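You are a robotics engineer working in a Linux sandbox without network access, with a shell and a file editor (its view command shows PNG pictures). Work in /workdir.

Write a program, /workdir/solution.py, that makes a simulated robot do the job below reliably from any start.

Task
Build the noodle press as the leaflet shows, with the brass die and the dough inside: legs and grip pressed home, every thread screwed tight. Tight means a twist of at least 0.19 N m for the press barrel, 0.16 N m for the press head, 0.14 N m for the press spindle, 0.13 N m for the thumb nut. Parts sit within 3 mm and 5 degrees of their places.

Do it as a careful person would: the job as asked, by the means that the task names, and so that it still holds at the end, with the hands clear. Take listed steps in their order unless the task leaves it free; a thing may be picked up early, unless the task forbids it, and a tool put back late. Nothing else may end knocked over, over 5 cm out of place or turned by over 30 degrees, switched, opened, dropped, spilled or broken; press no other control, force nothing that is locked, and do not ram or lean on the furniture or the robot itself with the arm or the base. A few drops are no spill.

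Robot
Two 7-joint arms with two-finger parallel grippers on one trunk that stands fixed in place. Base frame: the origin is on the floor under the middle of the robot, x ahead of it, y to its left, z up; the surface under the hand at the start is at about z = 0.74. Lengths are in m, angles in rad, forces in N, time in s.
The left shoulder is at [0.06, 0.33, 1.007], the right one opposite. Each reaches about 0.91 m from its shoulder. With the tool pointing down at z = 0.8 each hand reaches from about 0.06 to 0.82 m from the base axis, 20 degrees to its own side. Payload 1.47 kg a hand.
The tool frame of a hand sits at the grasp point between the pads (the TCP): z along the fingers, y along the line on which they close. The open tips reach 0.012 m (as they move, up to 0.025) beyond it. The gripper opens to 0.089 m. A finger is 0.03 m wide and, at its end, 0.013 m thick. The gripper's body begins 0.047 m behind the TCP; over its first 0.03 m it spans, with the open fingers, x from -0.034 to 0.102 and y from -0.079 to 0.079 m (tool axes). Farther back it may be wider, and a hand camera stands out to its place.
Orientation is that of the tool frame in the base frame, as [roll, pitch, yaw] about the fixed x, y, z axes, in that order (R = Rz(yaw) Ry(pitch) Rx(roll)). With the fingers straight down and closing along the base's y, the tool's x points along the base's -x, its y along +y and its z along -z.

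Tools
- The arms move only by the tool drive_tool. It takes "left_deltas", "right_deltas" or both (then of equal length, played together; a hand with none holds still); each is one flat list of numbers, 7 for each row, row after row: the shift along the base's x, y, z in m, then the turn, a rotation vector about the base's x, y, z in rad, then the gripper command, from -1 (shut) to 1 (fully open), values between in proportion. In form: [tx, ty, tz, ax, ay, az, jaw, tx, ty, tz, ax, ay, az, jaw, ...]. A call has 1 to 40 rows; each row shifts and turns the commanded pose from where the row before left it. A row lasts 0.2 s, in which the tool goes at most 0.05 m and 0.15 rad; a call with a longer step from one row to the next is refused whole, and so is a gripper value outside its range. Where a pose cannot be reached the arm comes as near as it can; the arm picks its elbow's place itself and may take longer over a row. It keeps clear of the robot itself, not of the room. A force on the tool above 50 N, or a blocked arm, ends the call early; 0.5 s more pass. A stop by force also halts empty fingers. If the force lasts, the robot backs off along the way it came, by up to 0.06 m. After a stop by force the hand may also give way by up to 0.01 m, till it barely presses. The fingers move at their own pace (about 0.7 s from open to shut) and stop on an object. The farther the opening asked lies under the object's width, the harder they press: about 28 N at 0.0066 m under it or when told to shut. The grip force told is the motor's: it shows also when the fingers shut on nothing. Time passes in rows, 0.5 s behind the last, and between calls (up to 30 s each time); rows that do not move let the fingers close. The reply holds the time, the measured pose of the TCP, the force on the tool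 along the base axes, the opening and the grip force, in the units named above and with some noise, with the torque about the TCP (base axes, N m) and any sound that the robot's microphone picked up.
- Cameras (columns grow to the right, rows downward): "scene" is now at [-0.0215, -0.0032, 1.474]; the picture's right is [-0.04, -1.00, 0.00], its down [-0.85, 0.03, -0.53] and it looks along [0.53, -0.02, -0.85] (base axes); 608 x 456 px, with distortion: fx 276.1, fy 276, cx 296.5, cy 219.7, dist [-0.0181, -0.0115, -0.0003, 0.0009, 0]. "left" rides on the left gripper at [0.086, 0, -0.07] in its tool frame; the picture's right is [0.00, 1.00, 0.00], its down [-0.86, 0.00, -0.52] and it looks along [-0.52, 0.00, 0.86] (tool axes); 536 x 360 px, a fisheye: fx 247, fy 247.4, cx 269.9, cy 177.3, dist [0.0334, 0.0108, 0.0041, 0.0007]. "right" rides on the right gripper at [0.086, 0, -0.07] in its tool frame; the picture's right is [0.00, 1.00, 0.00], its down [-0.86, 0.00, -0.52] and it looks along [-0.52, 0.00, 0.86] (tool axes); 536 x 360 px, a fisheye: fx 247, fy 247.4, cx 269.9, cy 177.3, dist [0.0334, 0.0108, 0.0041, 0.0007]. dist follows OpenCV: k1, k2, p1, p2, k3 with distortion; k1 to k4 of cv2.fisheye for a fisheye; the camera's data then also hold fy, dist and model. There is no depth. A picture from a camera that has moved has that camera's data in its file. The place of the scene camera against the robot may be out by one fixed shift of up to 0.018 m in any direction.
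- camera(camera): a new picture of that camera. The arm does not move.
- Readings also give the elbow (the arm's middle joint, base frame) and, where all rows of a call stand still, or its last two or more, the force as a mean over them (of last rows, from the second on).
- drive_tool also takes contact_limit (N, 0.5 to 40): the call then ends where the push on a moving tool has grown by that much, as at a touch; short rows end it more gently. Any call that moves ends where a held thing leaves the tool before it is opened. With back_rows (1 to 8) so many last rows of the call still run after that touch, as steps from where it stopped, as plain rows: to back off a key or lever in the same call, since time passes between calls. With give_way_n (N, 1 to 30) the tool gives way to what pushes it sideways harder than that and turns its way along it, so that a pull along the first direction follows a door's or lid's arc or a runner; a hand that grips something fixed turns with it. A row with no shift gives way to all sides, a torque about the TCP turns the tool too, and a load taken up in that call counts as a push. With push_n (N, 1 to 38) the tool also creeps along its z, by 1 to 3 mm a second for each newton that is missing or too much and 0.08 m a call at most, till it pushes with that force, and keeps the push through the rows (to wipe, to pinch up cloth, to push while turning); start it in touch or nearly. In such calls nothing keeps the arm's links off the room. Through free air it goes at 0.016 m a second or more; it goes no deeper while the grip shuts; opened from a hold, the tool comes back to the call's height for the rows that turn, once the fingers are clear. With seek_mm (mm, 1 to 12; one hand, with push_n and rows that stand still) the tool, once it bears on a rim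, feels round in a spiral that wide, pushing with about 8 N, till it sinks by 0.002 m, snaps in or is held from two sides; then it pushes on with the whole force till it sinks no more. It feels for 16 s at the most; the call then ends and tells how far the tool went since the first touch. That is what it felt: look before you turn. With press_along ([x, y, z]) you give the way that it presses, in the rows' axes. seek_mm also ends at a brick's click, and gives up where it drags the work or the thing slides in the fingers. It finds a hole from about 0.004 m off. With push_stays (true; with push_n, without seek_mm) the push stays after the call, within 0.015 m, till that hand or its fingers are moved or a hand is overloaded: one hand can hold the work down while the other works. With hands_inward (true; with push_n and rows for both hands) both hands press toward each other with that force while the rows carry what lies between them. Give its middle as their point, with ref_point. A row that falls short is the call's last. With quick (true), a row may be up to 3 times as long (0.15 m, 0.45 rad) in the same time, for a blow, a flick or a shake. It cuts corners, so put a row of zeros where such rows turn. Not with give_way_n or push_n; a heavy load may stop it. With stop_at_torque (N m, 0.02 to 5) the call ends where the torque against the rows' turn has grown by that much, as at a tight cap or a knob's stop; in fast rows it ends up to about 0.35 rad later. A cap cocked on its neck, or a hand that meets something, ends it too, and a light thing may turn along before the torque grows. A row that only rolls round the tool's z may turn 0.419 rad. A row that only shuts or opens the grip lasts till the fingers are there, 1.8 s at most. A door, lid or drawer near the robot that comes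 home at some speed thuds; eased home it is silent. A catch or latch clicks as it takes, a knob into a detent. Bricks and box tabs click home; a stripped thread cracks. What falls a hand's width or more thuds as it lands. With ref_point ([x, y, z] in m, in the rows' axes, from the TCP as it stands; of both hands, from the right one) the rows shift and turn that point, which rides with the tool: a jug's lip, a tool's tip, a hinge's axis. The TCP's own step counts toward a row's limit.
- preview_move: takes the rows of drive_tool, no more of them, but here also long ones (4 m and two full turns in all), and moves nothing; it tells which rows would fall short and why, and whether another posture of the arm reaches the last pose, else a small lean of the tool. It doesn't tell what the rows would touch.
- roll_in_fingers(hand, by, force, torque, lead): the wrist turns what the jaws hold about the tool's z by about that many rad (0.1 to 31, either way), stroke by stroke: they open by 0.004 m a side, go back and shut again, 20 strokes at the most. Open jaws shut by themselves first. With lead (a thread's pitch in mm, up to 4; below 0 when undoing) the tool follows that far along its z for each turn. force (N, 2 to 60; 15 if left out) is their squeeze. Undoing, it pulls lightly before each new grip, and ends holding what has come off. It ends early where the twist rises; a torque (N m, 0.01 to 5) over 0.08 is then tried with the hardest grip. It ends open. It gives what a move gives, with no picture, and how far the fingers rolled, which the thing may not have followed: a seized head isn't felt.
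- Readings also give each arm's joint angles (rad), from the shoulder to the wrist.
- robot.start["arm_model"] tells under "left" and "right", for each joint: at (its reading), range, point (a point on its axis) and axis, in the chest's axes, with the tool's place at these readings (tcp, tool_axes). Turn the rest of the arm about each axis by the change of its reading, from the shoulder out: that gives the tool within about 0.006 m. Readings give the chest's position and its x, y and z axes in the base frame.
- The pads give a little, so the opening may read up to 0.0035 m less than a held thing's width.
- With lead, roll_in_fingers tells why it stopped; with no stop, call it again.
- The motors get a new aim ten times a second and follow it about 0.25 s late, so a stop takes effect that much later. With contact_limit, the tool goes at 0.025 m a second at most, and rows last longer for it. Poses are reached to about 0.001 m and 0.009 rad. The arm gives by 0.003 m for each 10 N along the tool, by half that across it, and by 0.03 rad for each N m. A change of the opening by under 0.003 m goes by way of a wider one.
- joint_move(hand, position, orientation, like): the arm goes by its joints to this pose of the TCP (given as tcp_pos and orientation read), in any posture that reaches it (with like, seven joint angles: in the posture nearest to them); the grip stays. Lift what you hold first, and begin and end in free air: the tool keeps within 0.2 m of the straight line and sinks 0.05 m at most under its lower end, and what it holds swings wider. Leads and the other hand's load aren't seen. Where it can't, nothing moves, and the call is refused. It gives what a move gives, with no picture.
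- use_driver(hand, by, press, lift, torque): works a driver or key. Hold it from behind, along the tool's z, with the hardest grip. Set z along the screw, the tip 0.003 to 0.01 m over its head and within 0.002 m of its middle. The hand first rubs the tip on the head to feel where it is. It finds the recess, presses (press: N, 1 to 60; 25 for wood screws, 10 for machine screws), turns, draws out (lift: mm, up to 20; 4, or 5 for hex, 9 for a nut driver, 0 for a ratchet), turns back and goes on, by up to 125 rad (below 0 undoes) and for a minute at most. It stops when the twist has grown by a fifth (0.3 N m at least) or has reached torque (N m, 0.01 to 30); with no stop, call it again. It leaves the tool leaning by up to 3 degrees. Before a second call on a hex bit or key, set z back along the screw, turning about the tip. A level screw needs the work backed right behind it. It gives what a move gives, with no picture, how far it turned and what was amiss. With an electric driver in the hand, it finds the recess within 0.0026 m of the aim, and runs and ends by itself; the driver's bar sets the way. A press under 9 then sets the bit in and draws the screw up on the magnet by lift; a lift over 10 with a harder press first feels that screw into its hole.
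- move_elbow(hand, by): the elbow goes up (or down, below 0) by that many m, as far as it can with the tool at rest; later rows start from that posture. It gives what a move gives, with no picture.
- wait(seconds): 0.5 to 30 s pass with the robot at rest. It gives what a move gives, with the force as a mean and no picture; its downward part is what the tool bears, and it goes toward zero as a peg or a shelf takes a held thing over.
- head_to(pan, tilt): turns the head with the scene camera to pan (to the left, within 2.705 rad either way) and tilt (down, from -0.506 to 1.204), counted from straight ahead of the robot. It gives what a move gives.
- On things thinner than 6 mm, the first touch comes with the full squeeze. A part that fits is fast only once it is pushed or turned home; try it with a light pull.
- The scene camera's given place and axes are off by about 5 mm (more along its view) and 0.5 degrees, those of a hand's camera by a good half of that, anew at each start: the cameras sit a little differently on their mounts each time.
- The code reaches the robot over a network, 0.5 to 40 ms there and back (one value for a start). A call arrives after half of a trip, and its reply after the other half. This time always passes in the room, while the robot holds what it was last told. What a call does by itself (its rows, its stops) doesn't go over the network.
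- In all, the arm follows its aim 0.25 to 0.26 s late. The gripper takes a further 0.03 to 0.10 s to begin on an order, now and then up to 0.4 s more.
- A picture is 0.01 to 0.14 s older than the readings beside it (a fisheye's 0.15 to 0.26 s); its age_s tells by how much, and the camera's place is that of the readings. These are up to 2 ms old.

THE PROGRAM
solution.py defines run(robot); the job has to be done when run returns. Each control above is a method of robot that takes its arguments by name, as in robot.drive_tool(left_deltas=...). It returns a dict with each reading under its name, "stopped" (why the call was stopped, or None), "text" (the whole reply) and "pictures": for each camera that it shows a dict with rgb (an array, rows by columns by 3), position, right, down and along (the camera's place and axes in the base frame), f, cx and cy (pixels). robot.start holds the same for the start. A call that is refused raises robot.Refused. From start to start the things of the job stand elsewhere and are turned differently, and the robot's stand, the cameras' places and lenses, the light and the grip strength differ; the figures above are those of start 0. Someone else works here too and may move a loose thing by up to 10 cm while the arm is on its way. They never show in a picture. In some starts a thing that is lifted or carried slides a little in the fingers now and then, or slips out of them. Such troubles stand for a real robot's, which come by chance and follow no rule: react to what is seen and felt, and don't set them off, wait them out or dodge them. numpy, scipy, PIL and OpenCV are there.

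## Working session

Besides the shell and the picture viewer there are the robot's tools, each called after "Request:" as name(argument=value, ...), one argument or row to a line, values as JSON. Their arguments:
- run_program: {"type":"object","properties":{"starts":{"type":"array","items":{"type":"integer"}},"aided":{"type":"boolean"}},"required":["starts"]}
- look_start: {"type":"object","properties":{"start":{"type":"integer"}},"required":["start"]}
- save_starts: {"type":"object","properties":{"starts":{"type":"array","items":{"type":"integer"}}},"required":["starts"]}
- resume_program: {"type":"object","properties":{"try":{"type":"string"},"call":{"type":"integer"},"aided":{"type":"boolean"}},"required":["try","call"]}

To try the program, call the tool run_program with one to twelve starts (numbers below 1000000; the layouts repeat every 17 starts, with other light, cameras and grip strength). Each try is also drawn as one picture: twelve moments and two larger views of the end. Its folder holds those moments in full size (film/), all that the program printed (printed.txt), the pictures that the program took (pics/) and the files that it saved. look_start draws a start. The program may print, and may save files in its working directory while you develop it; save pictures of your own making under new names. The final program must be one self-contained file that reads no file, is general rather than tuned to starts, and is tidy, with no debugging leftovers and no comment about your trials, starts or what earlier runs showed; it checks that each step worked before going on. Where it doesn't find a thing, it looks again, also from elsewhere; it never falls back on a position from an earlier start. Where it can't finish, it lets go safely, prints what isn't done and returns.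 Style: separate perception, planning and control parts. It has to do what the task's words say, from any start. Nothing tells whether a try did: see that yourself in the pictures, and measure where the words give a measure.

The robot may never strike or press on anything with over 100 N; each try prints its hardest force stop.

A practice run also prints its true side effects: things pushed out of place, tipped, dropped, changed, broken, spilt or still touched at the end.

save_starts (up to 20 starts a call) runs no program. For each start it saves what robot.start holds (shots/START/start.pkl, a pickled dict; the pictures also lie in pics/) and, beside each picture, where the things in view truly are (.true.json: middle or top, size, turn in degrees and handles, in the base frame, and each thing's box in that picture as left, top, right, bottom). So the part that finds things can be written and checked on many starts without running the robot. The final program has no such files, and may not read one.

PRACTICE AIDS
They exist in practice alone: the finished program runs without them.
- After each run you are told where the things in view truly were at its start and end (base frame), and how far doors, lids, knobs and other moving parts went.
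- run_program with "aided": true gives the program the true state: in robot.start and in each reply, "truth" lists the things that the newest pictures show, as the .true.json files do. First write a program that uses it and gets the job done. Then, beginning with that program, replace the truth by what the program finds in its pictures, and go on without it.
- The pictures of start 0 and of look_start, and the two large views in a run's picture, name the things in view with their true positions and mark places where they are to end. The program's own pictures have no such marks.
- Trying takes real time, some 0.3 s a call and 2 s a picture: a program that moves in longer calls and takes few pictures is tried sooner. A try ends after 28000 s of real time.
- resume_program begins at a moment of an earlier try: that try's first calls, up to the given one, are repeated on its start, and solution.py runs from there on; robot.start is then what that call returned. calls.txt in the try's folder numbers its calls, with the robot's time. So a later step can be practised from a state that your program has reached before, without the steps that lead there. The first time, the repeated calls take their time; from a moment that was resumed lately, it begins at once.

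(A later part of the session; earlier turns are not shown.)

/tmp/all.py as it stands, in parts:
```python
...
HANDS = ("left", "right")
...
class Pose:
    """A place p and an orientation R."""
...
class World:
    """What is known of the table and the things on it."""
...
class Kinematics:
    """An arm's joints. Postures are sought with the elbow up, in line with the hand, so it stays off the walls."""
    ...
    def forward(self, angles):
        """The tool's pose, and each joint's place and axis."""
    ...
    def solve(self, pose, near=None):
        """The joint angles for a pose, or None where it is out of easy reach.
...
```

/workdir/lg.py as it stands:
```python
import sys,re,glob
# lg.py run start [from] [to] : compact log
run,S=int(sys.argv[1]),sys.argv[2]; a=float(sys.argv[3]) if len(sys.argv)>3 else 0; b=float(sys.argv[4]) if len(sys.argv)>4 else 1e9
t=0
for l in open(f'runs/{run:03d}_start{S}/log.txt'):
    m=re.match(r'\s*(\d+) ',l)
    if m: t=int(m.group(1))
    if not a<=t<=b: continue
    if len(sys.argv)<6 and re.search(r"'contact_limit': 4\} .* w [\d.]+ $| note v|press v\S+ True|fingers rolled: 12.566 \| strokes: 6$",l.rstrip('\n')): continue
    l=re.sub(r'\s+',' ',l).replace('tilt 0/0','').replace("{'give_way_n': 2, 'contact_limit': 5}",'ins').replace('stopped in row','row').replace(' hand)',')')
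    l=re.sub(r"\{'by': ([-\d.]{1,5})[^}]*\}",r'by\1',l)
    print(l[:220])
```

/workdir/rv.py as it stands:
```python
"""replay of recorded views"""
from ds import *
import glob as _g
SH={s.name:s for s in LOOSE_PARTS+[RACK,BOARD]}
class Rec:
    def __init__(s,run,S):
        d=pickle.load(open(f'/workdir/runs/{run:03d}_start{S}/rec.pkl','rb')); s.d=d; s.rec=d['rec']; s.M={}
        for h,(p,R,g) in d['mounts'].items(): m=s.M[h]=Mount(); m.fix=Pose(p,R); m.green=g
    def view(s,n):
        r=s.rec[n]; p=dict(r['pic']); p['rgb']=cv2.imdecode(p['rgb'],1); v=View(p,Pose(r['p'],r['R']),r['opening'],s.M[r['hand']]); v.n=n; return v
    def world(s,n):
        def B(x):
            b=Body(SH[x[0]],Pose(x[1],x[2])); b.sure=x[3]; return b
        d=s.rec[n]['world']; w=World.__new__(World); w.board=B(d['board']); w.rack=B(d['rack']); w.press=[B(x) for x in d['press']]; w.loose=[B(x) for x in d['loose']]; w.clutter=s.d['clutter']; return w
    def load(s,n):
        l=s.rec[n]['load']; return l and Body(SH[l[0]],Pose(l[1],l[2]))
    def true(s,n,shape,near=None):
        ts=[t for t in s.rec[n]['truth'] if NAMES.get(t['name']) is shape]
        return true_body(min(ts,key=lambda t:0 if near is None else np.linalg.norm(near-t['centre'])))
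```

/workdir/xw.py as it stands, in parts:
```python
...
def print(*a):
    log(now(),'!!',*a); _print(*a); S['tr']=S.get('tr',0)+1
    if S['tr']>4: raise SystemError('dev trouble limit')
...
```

Request:
run_program(
  starts=[22,25,27,28,29,32,34,41,50,36],
  aided=true,
)

```text
start 22: the program did not end by itself; ended at 44 s after 26 calls; force stops 0; side effects: none; picture: runs/026_start22/film.png
truly, at the start (base frame, m): press base middle [0.53, 0.02, 0.763], turned -90.0 degrees; noodle dish middle [0.48, 0.37, 0.763], turned -90.0 degrees; three-armed collar middle [0.498, 0.21, 0.758], turned -90.0 degrees; brass die middle [0.415, -0.396, 0.759], turned 83.0 degrees; rice dough middle [0.589, -0.189, 0.77], turned -93.0 degrees; piston middle [0.528, -0.215, 0.764], turned -173.0 degrees; crank middle [0.526, -0.29, 0.764], turned -23.0 degrees; press leg middle [0.68, 0.4, 0.81], turned -90.0 degrees; press leg middle [0.68, 0.33, 0.81], turned -90.0 degrees; press leg middle [0.68, 0.26, 0.81], turned -90.0 degrees; press barrel middle [0.694, -0.307, 0.787], turned 68.0 degrees; press head middle [0.709, 0.086, 0.767], turned -2.0 degrees; press spindle middle [0.582, 0.331, 0.796], turned 26.0 degrees; thumb nut middle [0.607, -0.42, 0.75], turned -18.0 degrees; wooden grip middle [0.677, -0.376, 0.766], turned -68.0 degrees; steel die middle [0.525, -0.135, 0.759], turned -90.0 degrees
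truly, at the end (base frame, m): press base middle [0.53, 0.02, 0.763], turned -90.0 degrees; noodle dish middle [0.48, 0.37, 0.763], turned -90.0 degrees; three-armed collar middle [0.498, 0.21, 0.758], turned -90.0 degrees; brass die middle [0.415, -0.396, 0.759], turned 83.0 degrees; rice dough middle [0.589, -0.189, 0.77], turned -93.0 degrees; piston middle [0.528, -0.215, 0.764], turned -173.0 degrees; crank middle [0.526, -0.29, 0.764], turned -23.0 degrees; press leg middle [0.68, 0.4, 0.81], turned -90.0 degrees; press leg middle [0.68, 0.33, 0.81], turned -90.0 degrees; press leg middle [0.68, 0.26, 0.81], turned -90.0 degrees; press barrel middle [0.694, -0.307, 0.787], turned 68.0 degrees; press head middle [0.709, 0.086, 0.767], turned -2.0 degrees; press spindle middle [0.582, 0.331, 0.796], turned 26.0 degrees; thumb nut middle [0.607, -0.42, 0.75], turned -18.0 degrees; wooden grip middle [0.677, -0.376, 0.766], turned -68.0 degrees; steel die middle [0.525, -0.135, 0.759], turned -90.0 degrees

start 25: the program did not end by itself; ended at 48 s after 26 calls; force stops 0; side effects: none; picture: runs/026_start25/film.png
truly, at the start (base frame, m): press base middle [0.48, 0.07, 0.763], turned -90.0 degrees; noodle dish middle [0.381, 0.455, 0.763], turned -89.0 degrees; three-armed collar middle [0.475, 0.283, 0.758], turned -70.0 degrees; brass die middle [0.656, -0.077, 0.759], turned -98.0 degrees; rice dough middle [0.653, -0.342, 0.77], turned 96.0 degrees; piston middle [0.585, -0.098, 0.764], turned -19.0 degrees; crank middle [0.321, -0.216, 0.76], turned -111.0 degrees; press leg middle [0.63, 0.45, 0.81], turned -90.0 degrees; press leg middle [0.63, 0.38, 0.81], turned -90.0 degrees; press leg middle [0.63, 0.31, 0.81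], turned -90.0 degrees; press barrel middle [0.384, -0.112, 0.787], turned 69.0 degrees; press head middle [0.498, -0.196, 0.767], turned -93.0 degrees; press spindle middle [0.669, 0.023, 0.796], turned 47.0 degrees; thumb nut middle [0.446, -0.38, 0.748], turned -16.0 degrees; wooden grip middle [0.626, -0.201, 0.766], turned 131.0 degrees; steel die middle [0.475, -0.085, 0.759], turned -90.0 degrees
truly, at the end (base frame, m): press base middle [0.48, 0.07, 0.763], turned -90.0 degrees; noodle dish middle [0.381, 0.455, 0.763], turned -89.0 degrees; three-armed collar middle [0.475, 0.283, 0.758], turned -70.0 degrees; brass die middle [0.656, -0.077, 0.759], turned -98.0 degrees; rice dough middle [0.653, -0.342, 0.77], turned 96.0 degrees; piston middle [0.585, -0.098, 0.764], turned -19.0 degrees; crank middle [0.321, -0.216, 0.76], turned -111.0 degrees; press leg middle [0.63, 0.45, 0.81], turned -90.0 degrees; press leg middle [0.63, 0.38, 0.81], turned -90.0 degrees; press leg middle [0.63, 0.31, 0.81], turned -90.0 degrees; press barrel middle [0.384, -0.112, 0.787], turned 69.0 degrees; press head middle [0.498, -0.196, 0.767], turned -93.0 degrees; press spindle middle [0.669, 0.023, 0.796], turned 47.0 degrees; thumb nut middle [0.446, -0.38, 0.748], turned -16.0 degrees; wooden grip middle [0.626, -0.201, 0.766], turned 131.0 degrees; steel die middle [0.475, -0.085, 0.759], turned -90.0 degrees

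start 27: the program ran to its end; ended at 1020 s after 322 calls; force stops 0; side effects: none; picture: runs/026_start27/film.png
truly, at the start (base frame, m): press base middle [0.469, 0.025, 0.763], turned 177.0 degrees; noodle dish middle [0.338, 0.372, 0.763], turned 89.0 degrees; three-armed collar middle [0.398, 0.21, 0.758], turned -90.0 degrees; brass die middle [0.326, -0.109, 0.759], turned 156.0 degrees; rice dough middle [0.495, -0.181, 0.77], turned -116.0 degrees; piston middle [0.594, -0.42, 0.761], turned -169.0 degrees; crank middle [0.604, 0.021, 0.764], turned -93.0 degrees; press leg middle [0.58, 0.4, 0.81], turned -90.0 degrees; press leg middle [0.58, 0.33, 0.81], turned -90.0 degrees; press leg middle [0.58, 0.26, 0.81], turned -90.0 degrees; press barrel middle [0.578, -0.127, 0.787], turned -85.0 degrees; press head middle [0.576, -0.234, 0.767], turned -112.0 degrees; press spindle middle [0.652, 0.168, 0.786], turned -46.0 degrees; thumb nut middle [0.262, -0.052, 0.748], turned -80.0 degrees; wooden grip middle [0.294, -0.323, 0.767], turned -59.0 degrees; wooden block middle [0.58, 0.295, 0.765], turned -90.0 degrees
truly, at the end (base frame, m): press base middle [0.469, 0.025, 0.763], turned 177.0 degrees; noodle dish middle [0.469, 0.024, 0.773], turned -4.0 degrees; three-armed collar middle [0.485, 0.034, 0.845], turned -63.0 degrees; crank middle [0.442, 0.015, 1.003], turned -158.0 degrees; press leg middle [0.533, 0.058, 0.807], turned -138.0 degrees; press leg middle [0.465, -0.047, 0.807], turned 177.0 degrees; press leg middle [0.409, 0.065, 0.807], turned -78.0 degrees; press barrel middle [0.469, 0.026, 0.882], turned -58.0 degrees; press head middle [0.469, 0.026, 0.927], turned -87.0 degrees; press spindle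 middle [0.469, 0.026, 0.963], turned -66.0 degrees; thumb nut middle [0.469, 0.026, 1.007], turned -65.0 degrees; wooden grip middle [0.412, 0.002, 1.016], turned -21.0 degrees; orange t-shirt middle [0.388, 0.612, 0.778]; wooden block middle [0.58, 0.295, 0.765], turned -90.0 degrees
The noodle press is built.

start 28: the program ran to its end; ended at 1101 s after 347 calls; force stops 0; side effects: none; picture: runs/026_start28/film.png
truly, at the start (base frame, m): press base middle [0.351, -0.036, 0.763], turned 83.0 degrees; noodle dish middle [0.345, 0.322, 0.763], turned 36.0 degrees; three-armed collar middle [0.366, 0.156, 0.758], turned 9.0 degrees; brass die middle [0.335, -0.442, 0.759], turned 1.0 degrees; rice dough middle [0.344, -0.342, 0.77], turned 4.0 degrees; piston middle [0.479, -0.396, 0.764], turned -147.0 degrees; crank middle [0.295, -0.263, 0.764], turned 7.0 degrees; press leg middle [0.58, 0.35, 0.81], turned -90.0 degrees; press leg middle [0.58, 0.28, 0.81], turned -90.0 degrees; press leg middle [0.58, 0.21, 0.81], turned -90.0 degrees; press barrel middle [0.516, -0.178, 0.787], turned 71.0 degrees; press head middle [0.573, -0.399, 0.767], turned 140.0 degrees; press spindle middle [0.617, 0.128, 0.796], turned 20.0 degrees; thumb nut middle [0.276, -0.185, 0.752], turned 42.0 degrees; wooden grip middle [0.498, -0.296, 0.766], turned 78.0 degrees; noodle press leaflet middle [0.77, -0.214, 0.873], turned -91.0 degrees
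truly, at the end (base frame, m): press base middle [0.351, -0.036, 0.763], turned 83.0 degrees; noodle dish middle [0.351, -0.037, 0.773], turned -14.0 degrees; three-armed collar middle [0.362, -0.023, 0.845], turned -37.0 degrees; crank middle [0.324, -0.026, 1.003], turned 156.0 degrees; press leg middle [0.38, -0.102, 0.807], turned 173.0 degrees; press leg middle [0.394, 0.021, 0.807], turned -126.0 degrees; press leg middle [0.279, -0.028, 0.807], turned -96.0 degrees; press barrel middle [0.351, -0.037, 0.882], turned 95.0 degrees; press head middle [0.351, -0.037, 0.927], turned -158.0 degrees; press spindle middle [0.351, -0.037, 0.963], turned -23.0 degrees; thumb nut middle [0.351, -0.037, 1.007], turned 96.0 degrees; wooden grip middle [0.294, -0.012, 1.016], turned 129.0 degrees; orange t-shirt middle [0.389, 0.562, 0.778]; steel die middle [0.425, -0.185, 0.759], turned -90.0 degrees; blue plastic basin middle [0.495, 0.557, 0.765], turned -90.0 degrees
The noodle press is built.

start 29: the program ran to its end; ended at 1082 s after 430 calls; force stops 0; side effects: none; picture: runs/026_start29/film.png
truly, at the start (base frame, m): press base middle [0.476, 0.017, 0.763], turned -90.0 degrees; noodle dish middle [0.439, 0.386, 0.763], turned 101.0 degrees; three-armed collar middle [0.436, 0.216, 0.758], turned -100.0 degrees; brass die middle [0.365, -0.262, 0.759], turned 124.0 degrees; rice dough middle [0.517, -0.411, 0.77], turned 116.0 degrees; piston middle [0.545, -0.246, 0.764], turned 107.0 degrees; crank middle [0.403, -0.135, 0.764], turned -99.0 degrees; press leg middle [0.622, 0.398, 0.81], turned -90.0 degrees; press leg middle [0.623, 0.328, 0.81], turned -90.0 degrees; press leg middle [0.624, 0.258, 0.81], turned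 -90.0 degrees; press barrel middle [0.57, -0.159, 0.787], turned -123.0 degrees; press head middle [0.595, -0.332, 0.767], turned -12.0 degrees; press spindle middle [0.71, 0.299, 0.786], turned 48.0 degrees; thumb nut middle [0.322, -0.139, 0.752], turned 113.0 degrees; wooden grip middle [0.444, -0.389, 0.766], turned -145.0 degrees; steel die middle [0.472, -0.138, 0.759], turned -90.0 degrees
truly, at the end (base frame, m): press base middle [0.476, 0.017, 0.763], turned -89.0 degrees; noodle dish middle [0.477, 0.017, 0.773], turned 42.0 degrees; three-armed collar middle [0.493, 0.017, 0.845], turned -90.0 degrees; crank middle [0.444, 0.014, 1.0], turned -175.0 degrees; press leg middle [0.439, 0.079, 0.807], turned -164.0 degrees; press leg middle [0.44, -0.046, 0.807], turned -134.0 degrees; press leg middle [0.548, 0.017, 0.807], turned -75.0 degrees; press barrel middle [0.475, 0.017, 0.882], turned -94.0 degrees; press head middle [0.475, 0.017, 0.927], turned 34.0 degrees; press spindle middle [0.475, 0.017, 0.963], turned 5.0 degrees; thumb nut middle [0.322, -0.139, 0.752], turned 112.0 degrees; wooden grip middle [0.444, -0.389, 0.766], turned -145.0 degrees; steel die middle [0.472, -0.138, 0.759], turned -90.0 degrees; green board middle [0.506, 0.017, 0.745], turned -90.0 degrees
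Fitting the thumb nut: the fingers did not close on the thumb nut as they should.
Fitting the thumb nut: the fingers did not close on the thumb nut as they should.
Fitting the thumb nut: the fingers did not close on the thumb nut as they should.
Fitting the thumb nut: the fingers did not close on the thumb nut as they should.
Fitting the thumb nut: the fingers did not close on the thumb nut as they should.
CRASH

start 32: the program ran to its end; ended at 1040 s after 328 calls; force stops 0; side effects: none; picture: runs/026_start32/film.png
truly, at the start (base frame, m): press base middle [0.38, 0.07, 0.763], turned -90.0 degrees; noodle dish middle [0.363, 0.441, 0.763], turned -5.0 degrees; three-armed collar middle [0.348, 0.26, 0.758], turned -90.0 degrees; brass die middle [0.224, 0.011, 0.756], turned -114.0 degrees; rice dough middle [0.485, -0.345, 0.77], turned -44.0 degrees; piston middle [0.405, -0.155, 0.764], turned -32.0 degrees; crank middle [0.239, -0.107, 0.764], turned 52.0 degrees; press leg middle [0.53, 0.45, 0.81], turned -90.0 degrees; press leg middle [0.53, 0.38, 0.81], turned -90.0 degrees; press leg middle [0.53, 0.31, 0.81], turned -90.0 degrees; press barrel middle [0.397, -0.375, 0.785], turned -116.0 degrees; press head middle [0.549, -0.227, 0.767], turned 16.0 degrees; press spindle middle [0.27, 0.377, 0.796], turned 124.0 degrees; thumb nut middle [0.474, -0.196, 0.758], turned -48.0 degrees; wooden grip middle [0.29, -0.377, 0.757], turned 63.0 degrees; wooden block middle [0.53, 0.345, 0.765], turned -90.0 degrees
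truly, at the end (base frame, m): press base middle [0.38, 0.07, 0.763], turned -90.0 degrees; noodle dish middle [0.38, 0.069, 0.773], turned -80.0 degrees; three-armed collar middle [0.398, 0.07, 0.845], turned -91.0 degrees; crank middle [0.352, 0.079, 1.003], turned 162.0 degrees; press leg middle [0.452, 0.07, 0.807], turned -135.0 degrees; press leg middle [0.344, 0.008, 0.807], turned -180.0 degrees; press leg middle [0.344, 0.132, 0.807], turned -75.0 degrees; press barrel middle [0.38, 0.07, 0.882], turned -30.0 degrees; press head middle [0.38, 0.07, 0.927], turned 48.0 degrees; press spindle middle [0.38, 0.07, 0.963], turned 74.0 degrees; thumb nut middle [0.38, 0.07, 1.007], turned -45.0 degrees; wooden grip middle [0.321, 0.089, 1.016], turned 119.0 degrees; wooden block middle [0.529, 0.345, 0.765], turned -90.0 degrees; orange t-shirt middle [0.338, 0.662, 0.778]
The noodle press is built.

start 34: the program ran to its end; ended at 1127 s after 360 calls; force stops 0; side effects: none; picture: runs/026_start34/film.png
truly, at the start (base frame, m): press base middle [0.43, -0.03, 0.763], turned -90.0 degrees; noodle dish middle [0.312, 0.286, 0.763], turned -1.0 degrees; three-armed collar middle [0.463, 0.157, 0.758], turned 94.0 degrees; brass die middle [0.591, -0.306, 0.759], turned -38.0 degrees; rice dough middle [0.495, -0.4, 0.77], turned -112.0 degrees; piston middle [0.375, -0.45, 0.764], turned -5.0 degrees; crank middle [0.279, -0.14, 0.763], turned 146.0 degrees; press leg middle [0.58, 0.35, 0.81], turned -90.0 degrees; press leg middle [0.58, 0.28, 0.81], turned -90.0 degrees; press leg middle [0.58, 0.21, 0.81], turned -90.0 degrees; press barrel middle [0.344, -0.327, 0.787], turned -111.0 degrees; press head middle [0.589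, -0.43, 0.767], turned -44.0 degrees; press spindle middle [0.302, 0.076, 0.796], turned 145.0 degrees; thumb nut middle [0.508, -0.228, 0.758], turned -71.0 degrees; wooden grip middle [0.269, -0.346, 0.757], turned 94.0 degrees; steel die middle [0.425, -0.185, 0.759], turned -90.0 degrees
truly, at the end (base frame, m): press base middle [0.43, -0.03, 0.763], turned -90.0 degrees; noodle dish middle [0.43, -0.03, 0.773], turned -91.0 degrees; three-armed collar middle [0.421, -0.014, 0.845], turned 30.0 degrees; crank middle [0.404, -0.016, 1.003], turned 151.0 degrees; press leg middle [0.394, 0.033, 0.807], turned -180.0 degrees; press leg middle [0.394, -0.092, 0.807], turned -135.0 degrees; press leg middle [0.502, -0.03, 0.807], turned -90.0 degrees; press barrel middle [0.43, -0.03, 0.882], turned -72.0 degrees; press head middle [0.43, -0.03, 0.927], turned -2.0 degrees; press spindle middle [0.43, -0.03, 0.963], turned 153.0 degrees; thumb nut middle [0.43, -0.03, 1.007], turned -67.0 degrees; wooden grip middle [0.375, -0.001, 1.016], turned -145.0 degrees; orange t-shirt middle [0.388, 0.562, 0.778]; steel die middle [0.425, -0.185, 0.759], turned -90.0 degrees; blue plastic basin middle [0.495, 0.557, 0.765], turned -90.0 degrees
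Fitting the piston: the piston slipped out of the fingers.
The noodle press is built.

start 41: the program ran to its end; ended at 988 s after 307 calls; force stops 0; side effects: none; picture: runs/026_start41/film.png
truly, at the start (base frame, m): press base middle [0.348, 0.007, 0.763], turned -179.0 degrees; noodle dish middle [0.34, 0.392, 0.763], turned -73.0 degrees; three-armed collar middle [0.378, 0.219, 0.758], turned 147.0 degrees; brass die middle [0.521, -0.372, 0.759], turned -66.0 degrees; rice dough middle [0.294, -0.255, 0.77], turned 87.0 degrees; piston middle [0.486, -0.175, 0.764], turned -77.0 degrees; crank middle [0.312, -0.152, 0.764], turned 94.0 degrees; press leg middle [0.53, 0.4, 0.81], turned -90.0 degrees; press leg middle [0.53, 0.33, 0.81], turned -90.0 degrees; press leg middle [0.53, 0.26, 0.81], turned -90.0 degrees; press barrel middle [0.551, -0.017, 0.787], turned 152.0 degrees; press head middle [0.294, -0.399, 0.767], turned -135.0 degrees; press spindle middle [0.594, 0.082, 0.786], turned 178.0 degrees; thumb nut middle [0.434, -0.3, 0.758], turned 42.0 degrees; wooden grip middle [0.492, -0.433, 0.757], turned 97.0 degrees; green board middle [0.41, 0.02, 0.745], turned -90.0 degrees
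truly, at the end (base frame, m): press base middle [0.348, 0.007, 0.763], turned -179.0 degrees; noodle dish middle [0.348, 0.006, 0.773], turned -163.0 degrees; three-armed collar middle [0.332, 0.016, 0.845], turned 60.0 degrees; crank middle [0.322, 0.02, 1.003], turned 153.0 degrees; press leg middle [0.285, 0.042, 0.807], turned 166.0 degrees; press leg middle [0.349, -0.065, 0.807], turned -149.0 degrees; press leg middle [0.41, 0.044, 0.807], turned -89.0 degrees; press barrel middle [0.348, 0.007, 0.882], turned 169.0 degrees; press head middle [0.348, 0.007, 0.927], turned -77.0 degrees; press spindle middle [0.348, 0.007, 0.963], turned 155.0 degrees; thumb nut middle [0.348, 0.007, 1.007], turned 60.0 degrees; wooden grip middle [0.293, 0.035, 1.016], turned -110.0 degrees; orange t-shirt middle [0.338, 0.612, 0.778]; wooden block middle [0.53, 0.295, 0.765], turned -90.0 degrees; steel die middle [0.375, -0.135, 0.759], turned -90.0 degrees; blue plastic basin middle [0.445, 0.607, 0.765], turned -90.0 degrees
The noodle press is built.

start 50: the program ran to its end; ended at 987 s after 300 calls; force stops 0; side effects: none; picture: runs/026_start50/film.png
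truly, at the start (base frame, m): press base middle [0.48, 0.07, 0.763], turned -90.0 degrees; noodle dish middle [0.484, 0.424, 0.763], turned -36.0 degrees; three-armed collar middle [0.423, 0.244, 0.758], turned -177.0 degrees; brass die middle [0.524, -0.341, 0.759], turned 33.0 degrees; rice dough middle [0.383, -0.347, 0.77], turned 54.0 degrees; piston middle [0.477, -0.222, 0.764], turned -86.0 degrees; crank middle [0.651, 0.057, 0.764], turned -35.0 degrees; press leg middle [0.63, 0.45, 0.81], turned -90.0 degrees; press leg middle [0.63, 0.38, 0.81], turned -90.0 degrees; press leg middle [0.63, 0.31, 0.81], turned -90.0 degrees; press barrel middle [0.566, -0.111, 0.787], turned 59.0 degrees; press head middle [0.604, -0.211, 0.767], turned -82.0 degrees; press spindle middle [0.66, 0.184, 0.796], turned -95.0 degrees; thumb nut middle [0.65, -0.025, 0.758], turned -28.0 degrees; wooden grip middle [0.384, -0.193, 0.766], turned -47.0 degrees; wooden block middle [0.63, 0.345, 0.765], turned -90.0 degrees
truly, at the end (base frame, m): press base middle [0.48, 0.07, 0.763], turned -90.0 degrees; noodle dish middle [0.479, 0.07, 0.773], turned -81.0 degrees; three-armed collar middle [0.471, 0.054, 0.845], turned 150.0 degrees; crank middle [0.455, 0.085, 1.003], turned 148.0 degrees; press leg middle [0.552, 0.07, 0.807], turned -135.0 degrees; press leg middle [0.444, 0.008, 0.807], turned 180.0 degrees; press leg middle [0.444, 0.132, 0.807], turned -75.0 degrees; press barrel middle [0.48, 0.07, 0.882], turned -58.0 degrees; press head middle [0.48, 0.07, 0.927], turned -59.0 degrees; press spindle middle [0.48, 0.07, 0.963], turned -121.0 degrees; thumb nut middle [0.48, 0.07, 1.007], turned -84.0 degrees; wooden grip middle [0.427, 0.102, 1.016],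 turned -35.0 degrees
The noodle press is built.

start 36: the program did not end by itself; ended at 44 s after 26 calls; force stops 0; side effects: none; picture: runs/026_start36/film.png
truly, at the start (base frame, m): press base middle [0.426, 0.1, 0.763], turned 180.0 degrees; noodle dish middle [0.332, 0.482, 0.763], turned 35.0 degrees; three-armed collar middle [0.441, 0.311, 0.758], turned -75.0 degrees; brass die middle [0.381, -0.136, 0.759], turned 144.0 degrees; rice dough middle [0.596, -0.303, 0.77], turned -139.0 degrees; piston middle [0.56, -0.22, 0.764], turned -21.0 degrees; crank middle [0.288, 0.204, 0.764], turned 101.0 degrees; press leg middle [0.572, 0.501, 0.81], turned -89.0 degrees; press leg middle [0.573, 0.431, 0.81], turned -89.0 degrees; press leg middle [0.574, 0.361, 0.81], turned -89.0 degrees; press barrel middle [0.425, -0.293, 0.787], turned 162.0 degrees; press head middle [0.554, -0.131, 0.767], turned -54.0 degrees; press spindle middle [0.567, 0.141, 0.796], turned -120.0 degrees; thumb nut middle [0.265, -0.077, 0.752], turned 95.0 degrees; wooden grip middle [0.626, -0.187, 0.766], turned 139.0 degrees; steel die middle [0.423, -0.036, 0.759], turned -89.0 degrees
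truly, at the end (base frame, m): press base middle [0.426, 0.1, 0.763], turned 180.0 degrees; noodle dish middle [0.332, 0.482, 0.763], turned 35.0 degrees; three-armed collar middle [0.441, 0.311, 0.758], turned -75.0 degrees; brass die middle [0.381, -0.136, 0.759], turned 144.0 degrees; rice dough middle [0.596, -0.303, 0.77], turned -139.0 degrees; piston middle [0.56, -0.22, 0.764], turned -21.0 degrees; crank middle [0.288, 0.204, 0.764], turned 101.0 degrees; press leg middle [0.572, 0.501, 0.81], turned -89.0 degrees; press leg middle [0.573, 0.431, 0.81], turned -89.0 degrees; press leg middle [0.574, 0.361, 0.81], turned -89.0 degrees; press barrel middle [0.425, -0.293, 0.787], turned 162.0 degrees; press head middle [0.554, -0.131, 0.767], turned -54.0 degrees; press spindle middle [0.567, 0.141, 0.796], turned -120.0 degrees; thumb nut middle [0.265, -0.077, 0.752], turned 95.0 degrees; wooden grip middle [0.626, -0.187, 0.766], turned 139.0 degrees; noodle press leaflet middle [0.781, -0.112, 0.873], turned -83.0 degrees
```

```bash
cd /workdir; free -m; cat /sys/fs/cgroup/memory.max /sys/fs/cgroup/memory.peak /sys/fs/cgroup/memory.events 2>/dev/null; for s in 22 25 36; do ls runs/026_start$s; cat runs/026_start$s/printed.txt; tail -5 runs/026_start$s/log.txt; tail -3 runs/026_start$s/calls.txt | cut -c1-200; done; dmesg 2>/dev/null | tail
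```

```text
               total        used        free      shared  buff/cache   available
Mem:            3991         339        3557          13         317        3652
Swap:              0           0           0
calls.txt
film
film.png
log.txt
pics
printed.txt
solution.py
     44 FIND v0..11 ['base'] -> 1
        base s0.55 [0.525 0.018 0.763] sure err[-4.6 -1.9 -0.1] tilt 0/0 dyaw 0.4
     44 cal [ 5.4  1.9 -0.5] [ 2.1  1.9 -4. ] err[ 0.4  0.1 -0.1] tilt 0/0 dyaw 0.3
24 42.3 s camera
25 43.8 s joint_move
26 43.8 s camera
calls.txt
film
film.png
log.txt
pics
printed.txt
solution.py
     48 FIND v0..11 ['base'] -> 1
        base s0.68 [0.48  0.069 0.763] sure err[ 0.5 -1.4 -0.1] tilt 0/0 dyaw -0.1
     48 cal [-1.6 -0.9 -1.8] [-0.6  1.7  3.3] err[ 0.6 -0.2 -0.1] tilt 0/0 dyaw 0.1
24 45.4 s camera
25 47.8 s joint_move
26 47.8 s camera
calls.txt
film
film.png
log.txt
pics
printed.txt
solution.py
     44 FIND v0..11 ['base'] -> 1
        base s0.46 [0.427 0.099 0.763] sure err[ 0.5 -0.9 -0.1] tilt 0/0 dyaw -2.7
     44 cal [5.5 5.1 2.5] [ 1.1  0.6 -6.8] err[-0.8 -0.2 -0.1] tilt 0/0 dyaw -0.4
24 41.4 s camera
25 43.6 s joint_move
26 43.6 s camera
```

```bash
cd /workdir && python3 lg.py 26 29 780 1100 | head -70; grep -n -i -E "FIND|nut" runs/026_start29/log.txt | head -8
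```

```text
 791 FIND v59,60,61 ['thumb nut'] -> 1 
 thumb nut s0.72 [ 0.322 -0.139 0.752] err[-0.3 -0.5 -0.4] tilt 50/49 
 791 #279 == thumb nut left final c1.5 lean0 depth-6 aside0 [ 0.322 -0.139 0.752] -> [0.475 0.018 1.005] real 1496 
 803 #283 drive l {} p [0.2835, -0.1471, 0.9623] F [0.5, -0.5, -0.4] w 0.0383 left hand out of reach, approached as far as the arm can: row 5 (row 5: the arm would meet the other arm; short by 0.017 m and 0.0 rad) 
 803 confirm v62 thumb nut True s0.68 err[-0.2 -0.2 -0.4] tilt 50/49 
 804 #285 drive l {} p [0.2836, -0.1471, 0.9628] F [-0.7, 0.0, -0.4] w 0.0383 left hand out of reach, approached as far as the arm can: row 1 (row 1: the arm would meet the other arm; short by 0.007 m and 0.0 rad) 
 807 #286 drive l {'contact_limit': 4} p [0.2868, -0.1446, 0.944] F [-0.1, -0.5, 0.5] w 0.0383 left hand out of reach, approached as far as the arm can: row 6 (row 6: the arm would meet the other arm; short by 0.004 m an
 807 #287 drive l {'contact_limit': 4} p [0.2867, -0.1446, 0.944] F [-1.1, -1.4, 1.0] w 0.0383 left hand out of reach, approached as far as the arm can: row 1 (row 1: the arm would meet the other arm; short by 0.003 m an
 810 #290 drive l {} p [0.2867, -0.1446, 0.944] F [-0.7, 0.5, 0.2] w 0.0389 left hand out of reach, approached as far as the arm can: row 1 (row 1: the arm would meet the other arm; short by 0.01 m and 0.0 rad) 
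 810 !! Fitting the thumb nut: the fingers did not close on the thumb nut as they should. 
 831 FIND v63,64,65 ['thumb nut'] -> 1 
 thumb nut s0.74 [ 0.322 -0.139 0.751] err[-0.2 -0.3 -0.6] tilt 49/49 
 831 #300 == thumb nut left final c1.5 lean0 depth-6 aside0 [ 0.322 -0.139 0.751] -> [0.475 0.018 1.005] real 1543 
 842 #304 drive l {} p [0.2862, -0.1445, 0.9518] F [-0.5, 1.0, -0.2] w 0.0389 left hand out of reach, approached as far as the arm can: row 5 (row 5: the arm would meet the other arm; short by 0.007 m and 0.0 rad) 
 842 confirm v66 thumb nut True s0.66 err[-0.2 -1.7 -0.6] tilt 50/49 
 843 #306 drive l {} p [0.2861, -0.1443, 0.9521] F [0.2, 0.7, 0.1] w 0.0389 left hand out of reach, approached as far as the arm can: row 1 (row 1: the arm would meet the other arm; short by 0.005 m and 0.0 rad) 
 846 #307 drive l {'contact_limit': 4} p [0.2883, -0.1444, 0.9361] F [0.2, -0.3, 0.4] w 0.0389 left hand out of reach, approached as far as the arm can: row 5 (row 5: the arm would meet the robot's body; short by 0.004 m
 847 #308 drive l {'contact_limit': 4} p [0.2883, -0.1443, 0.9362] F [0.2, -0.2, 0.4] w 0.0389 left hand out of reach, approached as far as the arm can: row 1 (row 1: the arm would meet the other arm; short by 0.004 m an
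 850 #311 drive l {} p [0.2883, -0.1443, 0.9362] F [0.0, 0.1, -0.6] w 0.0387 left hand out of reach, approached as far as the arm can: row 1 (row 1: the arm would meet the other arm; short by 0.01 m and 0.0 rad) 
 850 !! Fitting the thumb nut: the fingers did not close on the thumb nut as they should. 
 911 FIND v67..78 ['thumb nut'] -> 1 
 thumb nut s0.51 [ 0.321 -0.139 0.748] sure err[-0.6 -0.1 -3.9] tilt 0/49 
 911 #340 == thumb nut right final c0.0 lean0 depth-6 aside0 [ 0.321 -0.139 0.748] -> [0.476 0.017 1.005] real 1657 
 924 confirm v79 thumb nut False s0.51 err[-0.6 -0.1 -3.9] tilt 0/49 
 937 FIND v80,81,82 ['thumb nut'] -> 1 
 thumb nut s0.69 [ 0.322 -0.139 0.752] err[-0.2 0.1 -0.5] tilt 50/49 
 937 #351 == thumb nut left final c1.6 lean0 depth-6 aside0 [ 0.322 -0.139 0.752] -> [0.476 0.017 1.005] real 1693 
 950 #355 drive l {} p [0.2841, -0.1442, 0.9657] F [-0.3, -0.5, 0.2] w 0.0392 left hand out of reach, approached as far as the arm can: row 5 (row 5: the arm would meet the other arm; short by 0.021 m and 0.0 rad) 
 950 confirm v83 thumb nut True s0.69 err[-0.5 -0.1 -0.5] tilt 50/49 
 951 #357 drive l {} p [0.284, -0.1443, 0.9644] F [0.2, -0.1, -0.7] w 0.0392 left hand out of reach, approached as far as the arm can: row 1 (row 1: the arm would meet the other arm; short by 0.006 m and 0.0 rad) 
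 953 #358 drive l {'contact_limit': 4} p [0.2846, -0.1447, 0.9528] F [0.1, -0.1, 0.9] w 0.0392 left hand out of reach, approached as far as the arm can: row 4 (row 4: the arm would meet the other arm; short by 0.004 m an
 954 #359 drive l {'contact_limit': 4} p [0.2846, -0.1447, 0.9528] F [1.1, 0.7, 0.5] w 0.0392 left hand out of reach, approached as far as the arm can: row 1 (row 1: the arm would meet the other arm; short by 0.004 m and
 957 #362 drive l {} p [0.2846, -0.1447, 0.9528] F [-0.5, 0.5, -0.7] w 0.0387 left hand out of reach, approached as far as the arm can: row 1 (row 1: the arm would meet the other arm; short by 0.01 m and 0.0 rad) 
 957 !! Fitting the thumb nut: the fingers did not close on the thumb nut as they should. 
 978 FIND v84,85,86 ['thumb nut'] -> 1 
 thumb nut s0.73 [ 0.322 -0.139 0.752] err[-0.2 -0.3 -0.2] tilt 50/49 
 978 #372 == thumb nut left final c1.5 lean0 depth-6 aside0 [ 0.322 -0.139 0.752] -> [0.476 0.017 1.005] real 1751 
 993 #376 drive l {} p [0.2857, -0.1439, 0.9442] F [0.2, 0.2, 0.2] w 0.0387 left hand out of reach, approached as far as the arm can: row 6 (row 6: the arm would meet the robot's body; short by 0.047 m and 0.0 rad) 
 993 confirm v87 thumb nut True s0.69 err[-0.6 -1.2 -0.2] tilt 50/49 
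 994 #378 drive l {} p [0.2861, -0.1442, 0.9433] F [0.0, 0.7, -0.5] w 0.0387 left hand out of reach, approached as far as the arm can: row 1 (row 1: the arm would meet the robot's body; short by 0.005 m and 0.0 rad) 
 994 #379 drive l {'contact_limit': 4} p [0.2861, -0.1442, 0.9434] F [-1.4, -0.2, -0.2] w 0.0387 left hand out of reach, approached as far as the arm can: row 2 (row 2: the arm would meet the robot's body; short by 0.004
 995 #380 drive l {'contact_limit': 4} p [0.2861, -0.1442, 0.9434] F [-0.2, 0.1, -0.3] w 0.0387 left hand out of reach, approached as far as the arm can: row 1 (row 1: the arm would meet the robot's body; short by 0.004 
 998 #383 drive l {} p [0.2861, -0.1442, 0.9434] F [-0.4, 0.5, 0.4] w 0.0386 left hand out of reach, approached as far as the arm can: row 1 (row 1: the arm would meet the other arm; short by 0.011 m and 0.0 rad) 
 998 !! Fitting the thumb nut: the fingers did not close on the thumb nut as they should. 
 1046 FIND v88..99 ['thumb nut'] -> 1 
 thumb nut s0.73 [ 0.322 -0.139 0.751] err[-0.1 0.2 -1. ] tilt 52/49 
 1063 FIND v100,101,102 ['thumb nut'] -> 1 
 thumb nut s0.70 [ 0.322 -0.14 0.751] err[-0.1 -0.5 -0.5] tilt 51/49 
1063 #419 == thumb nut left final c1.6 lean0 depth-6 aside0 [ 0.322 -0.14 0.751] -> [0.475 0.017 1.005] real 1878 
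 1075 #423 drive l {} p [0.2854, -0.1458, 0.9647] F [-0.5, 0.4, -0.7] w 0.0391 left hand out of reach, approached as far as the arm can: row 5 (row 5: the arm would meet the other arm; short by 0.021 m and 0.0 rad) 
 1075 confirm v103 thumb nut True s0.68 err[ 0.1 -0.4 -0.5] tilt 51/49 
 1076 #425 drive l {} p [0.2856, -0.1454, 0.9638] F [0.2, 0.5, 0.5] w 0.0391 left hand out of reach, approached as far as the arm can: row 1 (row 1: the arm would meet the other arm; short by 0.005 m and 0.0 rad) 
 1079 #426 drive l {'contact_limit': 4} p [0.2863, -0.1453, 0.9504] F [-0.7, 0.5, 0.0] w 0.0391 left hand out of reach, approached as far as the arm can: row 4 (row 4: the arm would meet the robot's body; short by 0.003 
 1080 #427 drive l {'contact_limit': 4} p [0.2863, -0.1453, 0.9504] F [0.5, -0.3, -0.1] w 0.0391 left hand out of reach, approached as far as the arm can: row 1 (row 1: the arm would meet the other arm; short by 0.003 m 
 1082 #430 drive l {} p [0.2863, -0.1453, 0.9504] F [0.3, -0.4, -0.2] w 0.039 left hand out of reach, approached as far as the arm can: row 1 (row 1: the arm would meet the other arm; short by 0.01 m and 0.0 rad) 
1082 !! Fitting the thumb nut: the fingers did not close on the thumb nut as they should. 
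Traceback (most recent call last): 
 File "solution.py", line 2056, in carry_out 
 self.fit(step) 
 ~~~~~~~~^^^^^^ 
 File "solution.py", line 2087, in fit 
 move = self.fetch(step) 
 File "solution.py", line 1964, in fetch 
 self.take(move, step) 
 ~~~~~~~~~^^^^^^^^^^^^ 
 File "solution.py", line 2007, in take 
 self.close_on(move) 
 ~~~~~~~~~~~~~^^^^^^ 
 File "solution.py", line 2270, in g 
 r=f(*a,**k) 
1:     46 FIND v0..11 ['base'] -> 1
4:     46 FIND v0..11 15 -> 15
5:        thumb nut s0.76 [ 0.322 -0.139  0.752]  err[-0.2 -0.1 -0.1] tilt 54/52
83:    401 FIND v42,43,44 ['piston'] -> 1
131:    791 FIND v59,60,61 ['thumb nut'] -> 1
132:        thumb nut s0.72 [ 0.322 -0.139  0.752]  err[-0.3 -0.5 -0.4] tilt 50/49
133: 791 #279 == thumb nut left final c1.5 lean0 depth-6 aside0 [ 0.322 -0.139  0.752] -> [0.475 0.018 1.005] real 1496
135:    803 confirm v62 thumb nut True s0.68 err[-0.2 -0.2 -0.4] tilt 50/49Exception ignored on flushing sys.stdout:
BrokenPipeError: [Errno 32] Broken pipe
```

```bash
cd /workdir && grep -c "out of reach" runs/02[3-6]_*/log.txt | grep -v ":0"; cat > g3.py <<'E'
from rv import *
import glob
st=pickle.load(open('shots/0/start.pkl','rb')); K={h:Kinematics(st,h) for h in HANDS}
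rows=[]
for d in sorted(glob.glob('runs/02[56]_*')):
    try: rec=pickle.load(open(d+'/rec.pkl','rb'))['rec']
    except Exception: continue
    for n,r in enumerate(rec):
        k=K[r['hand']]; q=k.solve(Pose(r['p'],r['R']))
        if q is None: continue
        _,J,_=k.forward(q); s=1 if r['hand']=='left' else -1
        rows.append((d[5:],n,r['hand'],r['where'][-1],r['p'],J[3],J[5],J[6],s))
rows.sort(key=lambda r:min(r[6][0],r[7][0])+0.5*max(-0.1,min(0.2,r[6][1]*r[8])))
for r in rows[:30]: print(*r[:4],'tcp',r[4].round(2),'elb',r[5].round(2),'j6',r[6].round(2),'j7',r[7].round(2))
k=K['left']; print(k.points, k.limits)
E
export OMP_NUM_THREADS=1 OPENBLAS_NUM_THREADS=1; python3 g3.py; ls runs/026_start29/film
```

```text
runs/026_start29/log.txt:25
00_0s.png
01_30s.png
02_90s.png
03_122s.png
04_156s.png
05_195s.png
06_254s.png
07_371s.png
08_503s.png
09_658s.png
10_882s.png
11_1082s.pngTraceback (most recent call last):
  File "/workdir/g3.py", line 3, in <module>
    st=pickle.load(open('shots/0/start.pkl','rb')); K={h:Kinematics(st,h) for h in HANDS}
                                                         ^^^^^^^^^^
NameError: name 'Kinematics' is not defined
```

View /workdir/runs/026_start29/film.png

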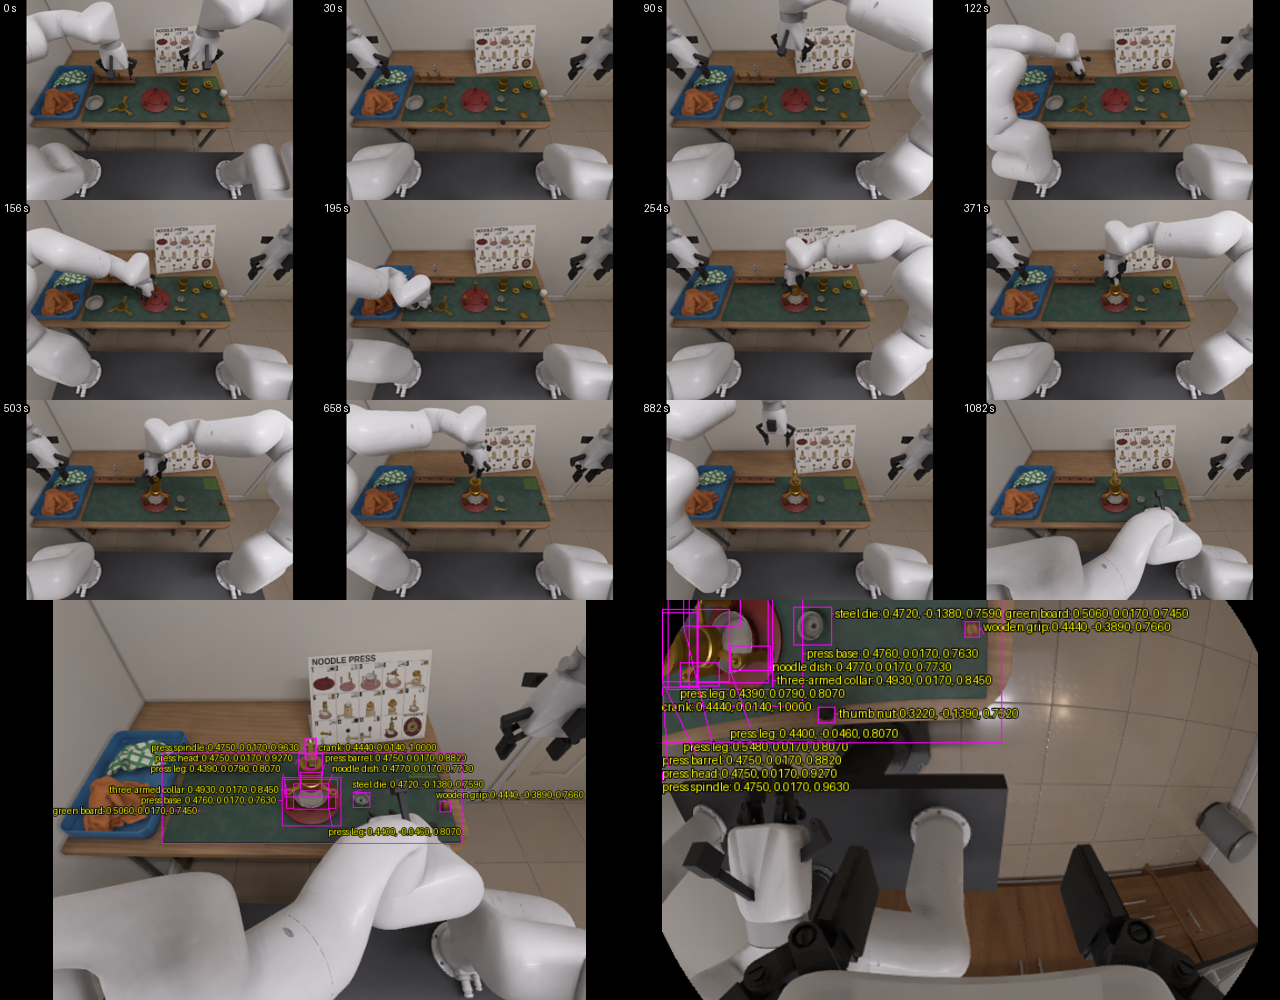

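```bash
cd /workdir && head -12 vt.py; sed -i 's/^from rv import \*/from rv import *\nexec(open("src\/40_plan.py").read())/' g3.py; export OMP_NUM_THREADS=1 OPENBLAS_NUM_THREADS=1; python3 g3.py
```

```text
"""dev tools on top of the sources"""
import glob,json,pickle,re,sys,time
exec(''.join(open(f).read() for f in sorted(glob.glob('/workdir/src/[0-3]*.py'))))
np.set_printoptions(precision=4,suppress=True,linewidth=160)
DOWN=np.array([[-1.,0,0],[0,1,0],[0,0,-1]])
CAMPOSE=Pose([0.086,0,-0.07],np.array([[0,1,0],[-0.8558,0,-0.5173],[-0.5173,0,0.8558]]).T)
def loadview(f,mount,opening=0.089):
    f=f[:-4] if f.endswith('.png') else f
    p=json.load(open(f+'.json')); p['rgb']=cv2.imread(f+'.png')[:,:,::-1].copy()
    v=View(p,Pose(),opening,mount); v.tool=v.given@CAMPOSE.inverse(); v.name=f; return v
def overlay(v,bodies,centre=None,half=None,size=400,gain=1.3,draw=True):
    b=bodies[0]; c=v.project(b.middle if centre is None else np.array(centre))
026_start29 83 left approach tcp [ 0.28 -0.14  0.97] elb [0.07 0.22 1.28] j6 [ 0.11 -0.1   1.15] j7 [ 0.17 -0.16  1.06]
026_start29 103 left approach tcp [ 0.29 -0.15  0.96] elb [0.07 0.22 1.28] j6 [ 0.11 -0.1   1.15] j7 [ 0.17 -0.16  1.06]
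026_start29 62 left approach tcp [ 0.28 -0.15  0.96] elb [0.07 0.22 1.28] j6 [ 0.11 -0.1   1.15] j7 [ 0.17 -0.16  1.06]
026_start29 87 left approach tcp [ 0.29 -0.14  0.94] elb [0.07 0.21 1.28] j6 [ 0.11 -0.1   1.13] j7 [ 0.17 -0.16  1.04]
026_start29 66 left approach tcp [ 0.29 -0.14  0.95] elb [0.07 0.22 1.28] j6 [ 0.12 -0.1   1.14] j7 [ 0.17 -0.16  1.05]
026_start28 60 left approach tcp [ 0.25 -0.17  0.8 ] elb [0.11 0.18 1.26] j6 [ 0.19 -0.06  1.02] j7 [ 0.19 -0.14  0.93]
026_start28 29 left fit tcp [ 0.3  -0.08  0.82] elb [0.11 0.19 1.27] j6 [ 0.21 -0.08  1.06] j7 [ 0.24 -0.12  0.96]
026_start32 62 left approach tcp [ 0.22 -0.13  0.82] elb [0.1  0.21 1.28] j6 [ 0.2  -0.05  1.06] j7 [ 0.22 -0.13  0.97]
026_start34 64 left approach tcp [ 0.28 -0.15  0.82] elb [0.11 0.19 1.26] j6 [ 0.22 -0.07  1.06] j7 [ 0.24 -0.15  0.96]
026_start32 40 right approach tcp [0.21 0.01 0.8 ] elb [ 0.07 -0.29  1.3 ] j6 [ 0.15 -0.06  1.04] j7 [0.16 0.01 0.94]
026_start28 28 left bring_over tcp [ 0.31 -0.07  0.82] elb [0.12 0.2  1.27] j6 [ 0.22 -0.06  1.06] j7 [ 0.26 -0.11  0.95]
026_start32 37 left look_round tcp [0.2  0.01 0.84] elb [0.06 0.33 1.3 ] j6 [0.17 0.08 1.08] j7 [0.2  0.01 0.99]
025_start20 54 right approach tcp [0.29 0.17 0.82] elb [ 0.13 -0.17  1.25] j6 [0.26 0.1  1.07] j7 [0.29 0.17 0.97]
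026_start41 29 left fit tcp [ 0.28 -0.01  0.82] elb [0.09 0.27 1.3 ] j6 [0.19 0.03 1.06] j7 [ 0.22 -0.03  0.96]
026_start41 28 left bring_over tcp [ 0.3  -0.01  0.82] elb [0.09 0.27 1.3 ] j6 [0.21 0.04 1.05] j7 [ 0.24 -0.02  0.95]
026_start32 38 left look_round tcp [ 0.23 -0.01  0.84] elb [0.07 0.3  1.3 ] j6 [0.2  0.05 1.09] j7 [ 0.24 -0.01  0.99]
026_start41 52 left approach tcp [ 0.31 -0.18  0.82] elb [0.14 0.17 1.24] j6 [ 0.28 -0.11  1.07] j7 [ 0.31 -0.18  0.97]
025_start19 58 right approach tcp [ 0.24 -0.08  0.8 ] elb [ 0.05 -0.35  1.3 ] j6 [ 0.15 -0.15  1.03] j7 [ 0.16 -0.09  0.93]
025_start18 64 left approach tcp [ 0.27 -0.05  0.8 ] elb [0.11 0.24 1.29] j6 [0.23 0.02 1.04] j7 [ 0.27 -0.05  0.95]
026_start32 39 left look_round tcp [0.24 0.03 0.84] elb [0.06 0.33 1.3 ] j6 [0.2  0.1  1.09] j7 [0.24 0.03 0.99]
025_start20 53 right bring_over tcp [0.3  0.18 0.81] elb [ 0.16 -0.13  1.2 ] j6 [0.3  0.16 1.06] j7 [0.32 0.21 0.95]
025_start18 56 right bring_over tcp [0.34 0.18 0.81] elb [ 0.15 -0.16  1.23] j6 [0.3  0.11 1.06] j7 [0.34 0.18 0.96]
025_start31 63 right fit tcp [0.31 0.08 1.07] elb [ 0.09 -0.28  1.3 ] j6 [0.27 0.02 1.32] j7 [0.31 0.08 1.22]
025_start31 62 right bring_over tcp [0.31 0.08 1.07] elb [ 0.09 -0.28  1.3 ] j6 [0.27 0.02 1.32] j7 [0.31 0.08 1.22]
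026_start28 19 left bring_over tcp [ 0.28 -0.03  0.85] elb [0.09 0.28 1.3 ] j6 [0.24 0.04 1.09] j7 [ 0.28 -0.03  1.  ]
026_start28 20 left fit tcp [ 0.28 -0.03  0.89] elb [0.08 0.3  1.3 ] j6 [0.24 0.04 1.14] j7 [ 0.28 -0.03  1.04]
025_start19 57 right look_round tcp [ 0.24 -0.07  0.84] elb [ 0.04 -0.36  1.3 ] j6 [ 0.2  -0.14  1.08] j7 [ 0.24 -0.07  0.99]
026_start41 59 right bring_over tcp [0.29 0.04 1.07] elb [ 0.06 -0.32  1.3 ] j6 [ 0.25 -0.03  1.32] j7 [0.29 0.04 1.22]
026_start32 70 right fit tcp [0.32 0.09 1.07] elb [ 0.09 -0.28  1.3 ] j6 [0.28 0.02 1.32] j7 [0.32 0.09 1.22]
026_start41 60 right fit tcp [0.29 0.03 1.07] elb [ 0.06 -0.33  1.3 ] j6 [ 0.25 -0.03  1.32] j7 [0.29 0.03 1.22]
[[0.06   0.33   0.    ]
 [0.06   0.33   0.    ]
 [0.0061 0.3748 0.2845]
 [0.052  0.3526 0.2967]
 [0.3662 0.1961 0.3091]
 [0.3662 0.1961 0.3091]
 [0.4338 0.1613 0.2121]] [[-3.0543  3.0543]
 [-2.0246  2.0595]
 [-3.0543  3.0543]
 [-0.0524  3.1591]
 [-3.0543  3.0543]
 [-1.6581  3.1067]
 [-3.0543  3.0543]]
```

```bash
cd /workdir && cat > g4.py <<'E'
from rv import *
import resource,tracemalloc
def rss(): return resource.getrusage(resource.RUSAGE_SELF).ru_maxrss//1024
print('import',rss())
R=Rec(26,27); V=[R.view(n) for n in range(12)]
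for m in R.M.values(): m.fix=Pose()
del R
print('loaded',rss())
def wrapm(cls,name):
    f=getattr(cls,name)
    def g(*a,**k):
        r0=rss(); r=f(*a,**k)
        if rss()>r0+3: print(name,r0,rss())
        return r
    setattr(cls,name,g)
for c,n in ((Search,'spots'),(Search,'guess'),(Search,'sharpen'),(Search,'evidence'),(Shape,'_fill'),(World,'calibrate'),(View,'chance'),(Search,'explain')): wrapm(c,n)
t=time.time(); w=World(V); print(time.time()-t,rss(),len(w.loose))
E
export OMP_NUM_THREADS=1 OPENBLAS_NUM_THREADS=1; python3 g4.py
```

```text
import 84
loaded 145
chance 146 155
chance 158 164
chance 167 174
chance 177 186
chance 187 195
chance 196 205
chance 206 215
chance 216 225
chance 226 235
chance 236 244
chance 245 254
_fill 255 277
spots 277 325
_fill 325 397
guess 325 397
_fill 397 610
guess 397 610
_fill 610 650
guess 610 650
71.25756549835205 650 15
```

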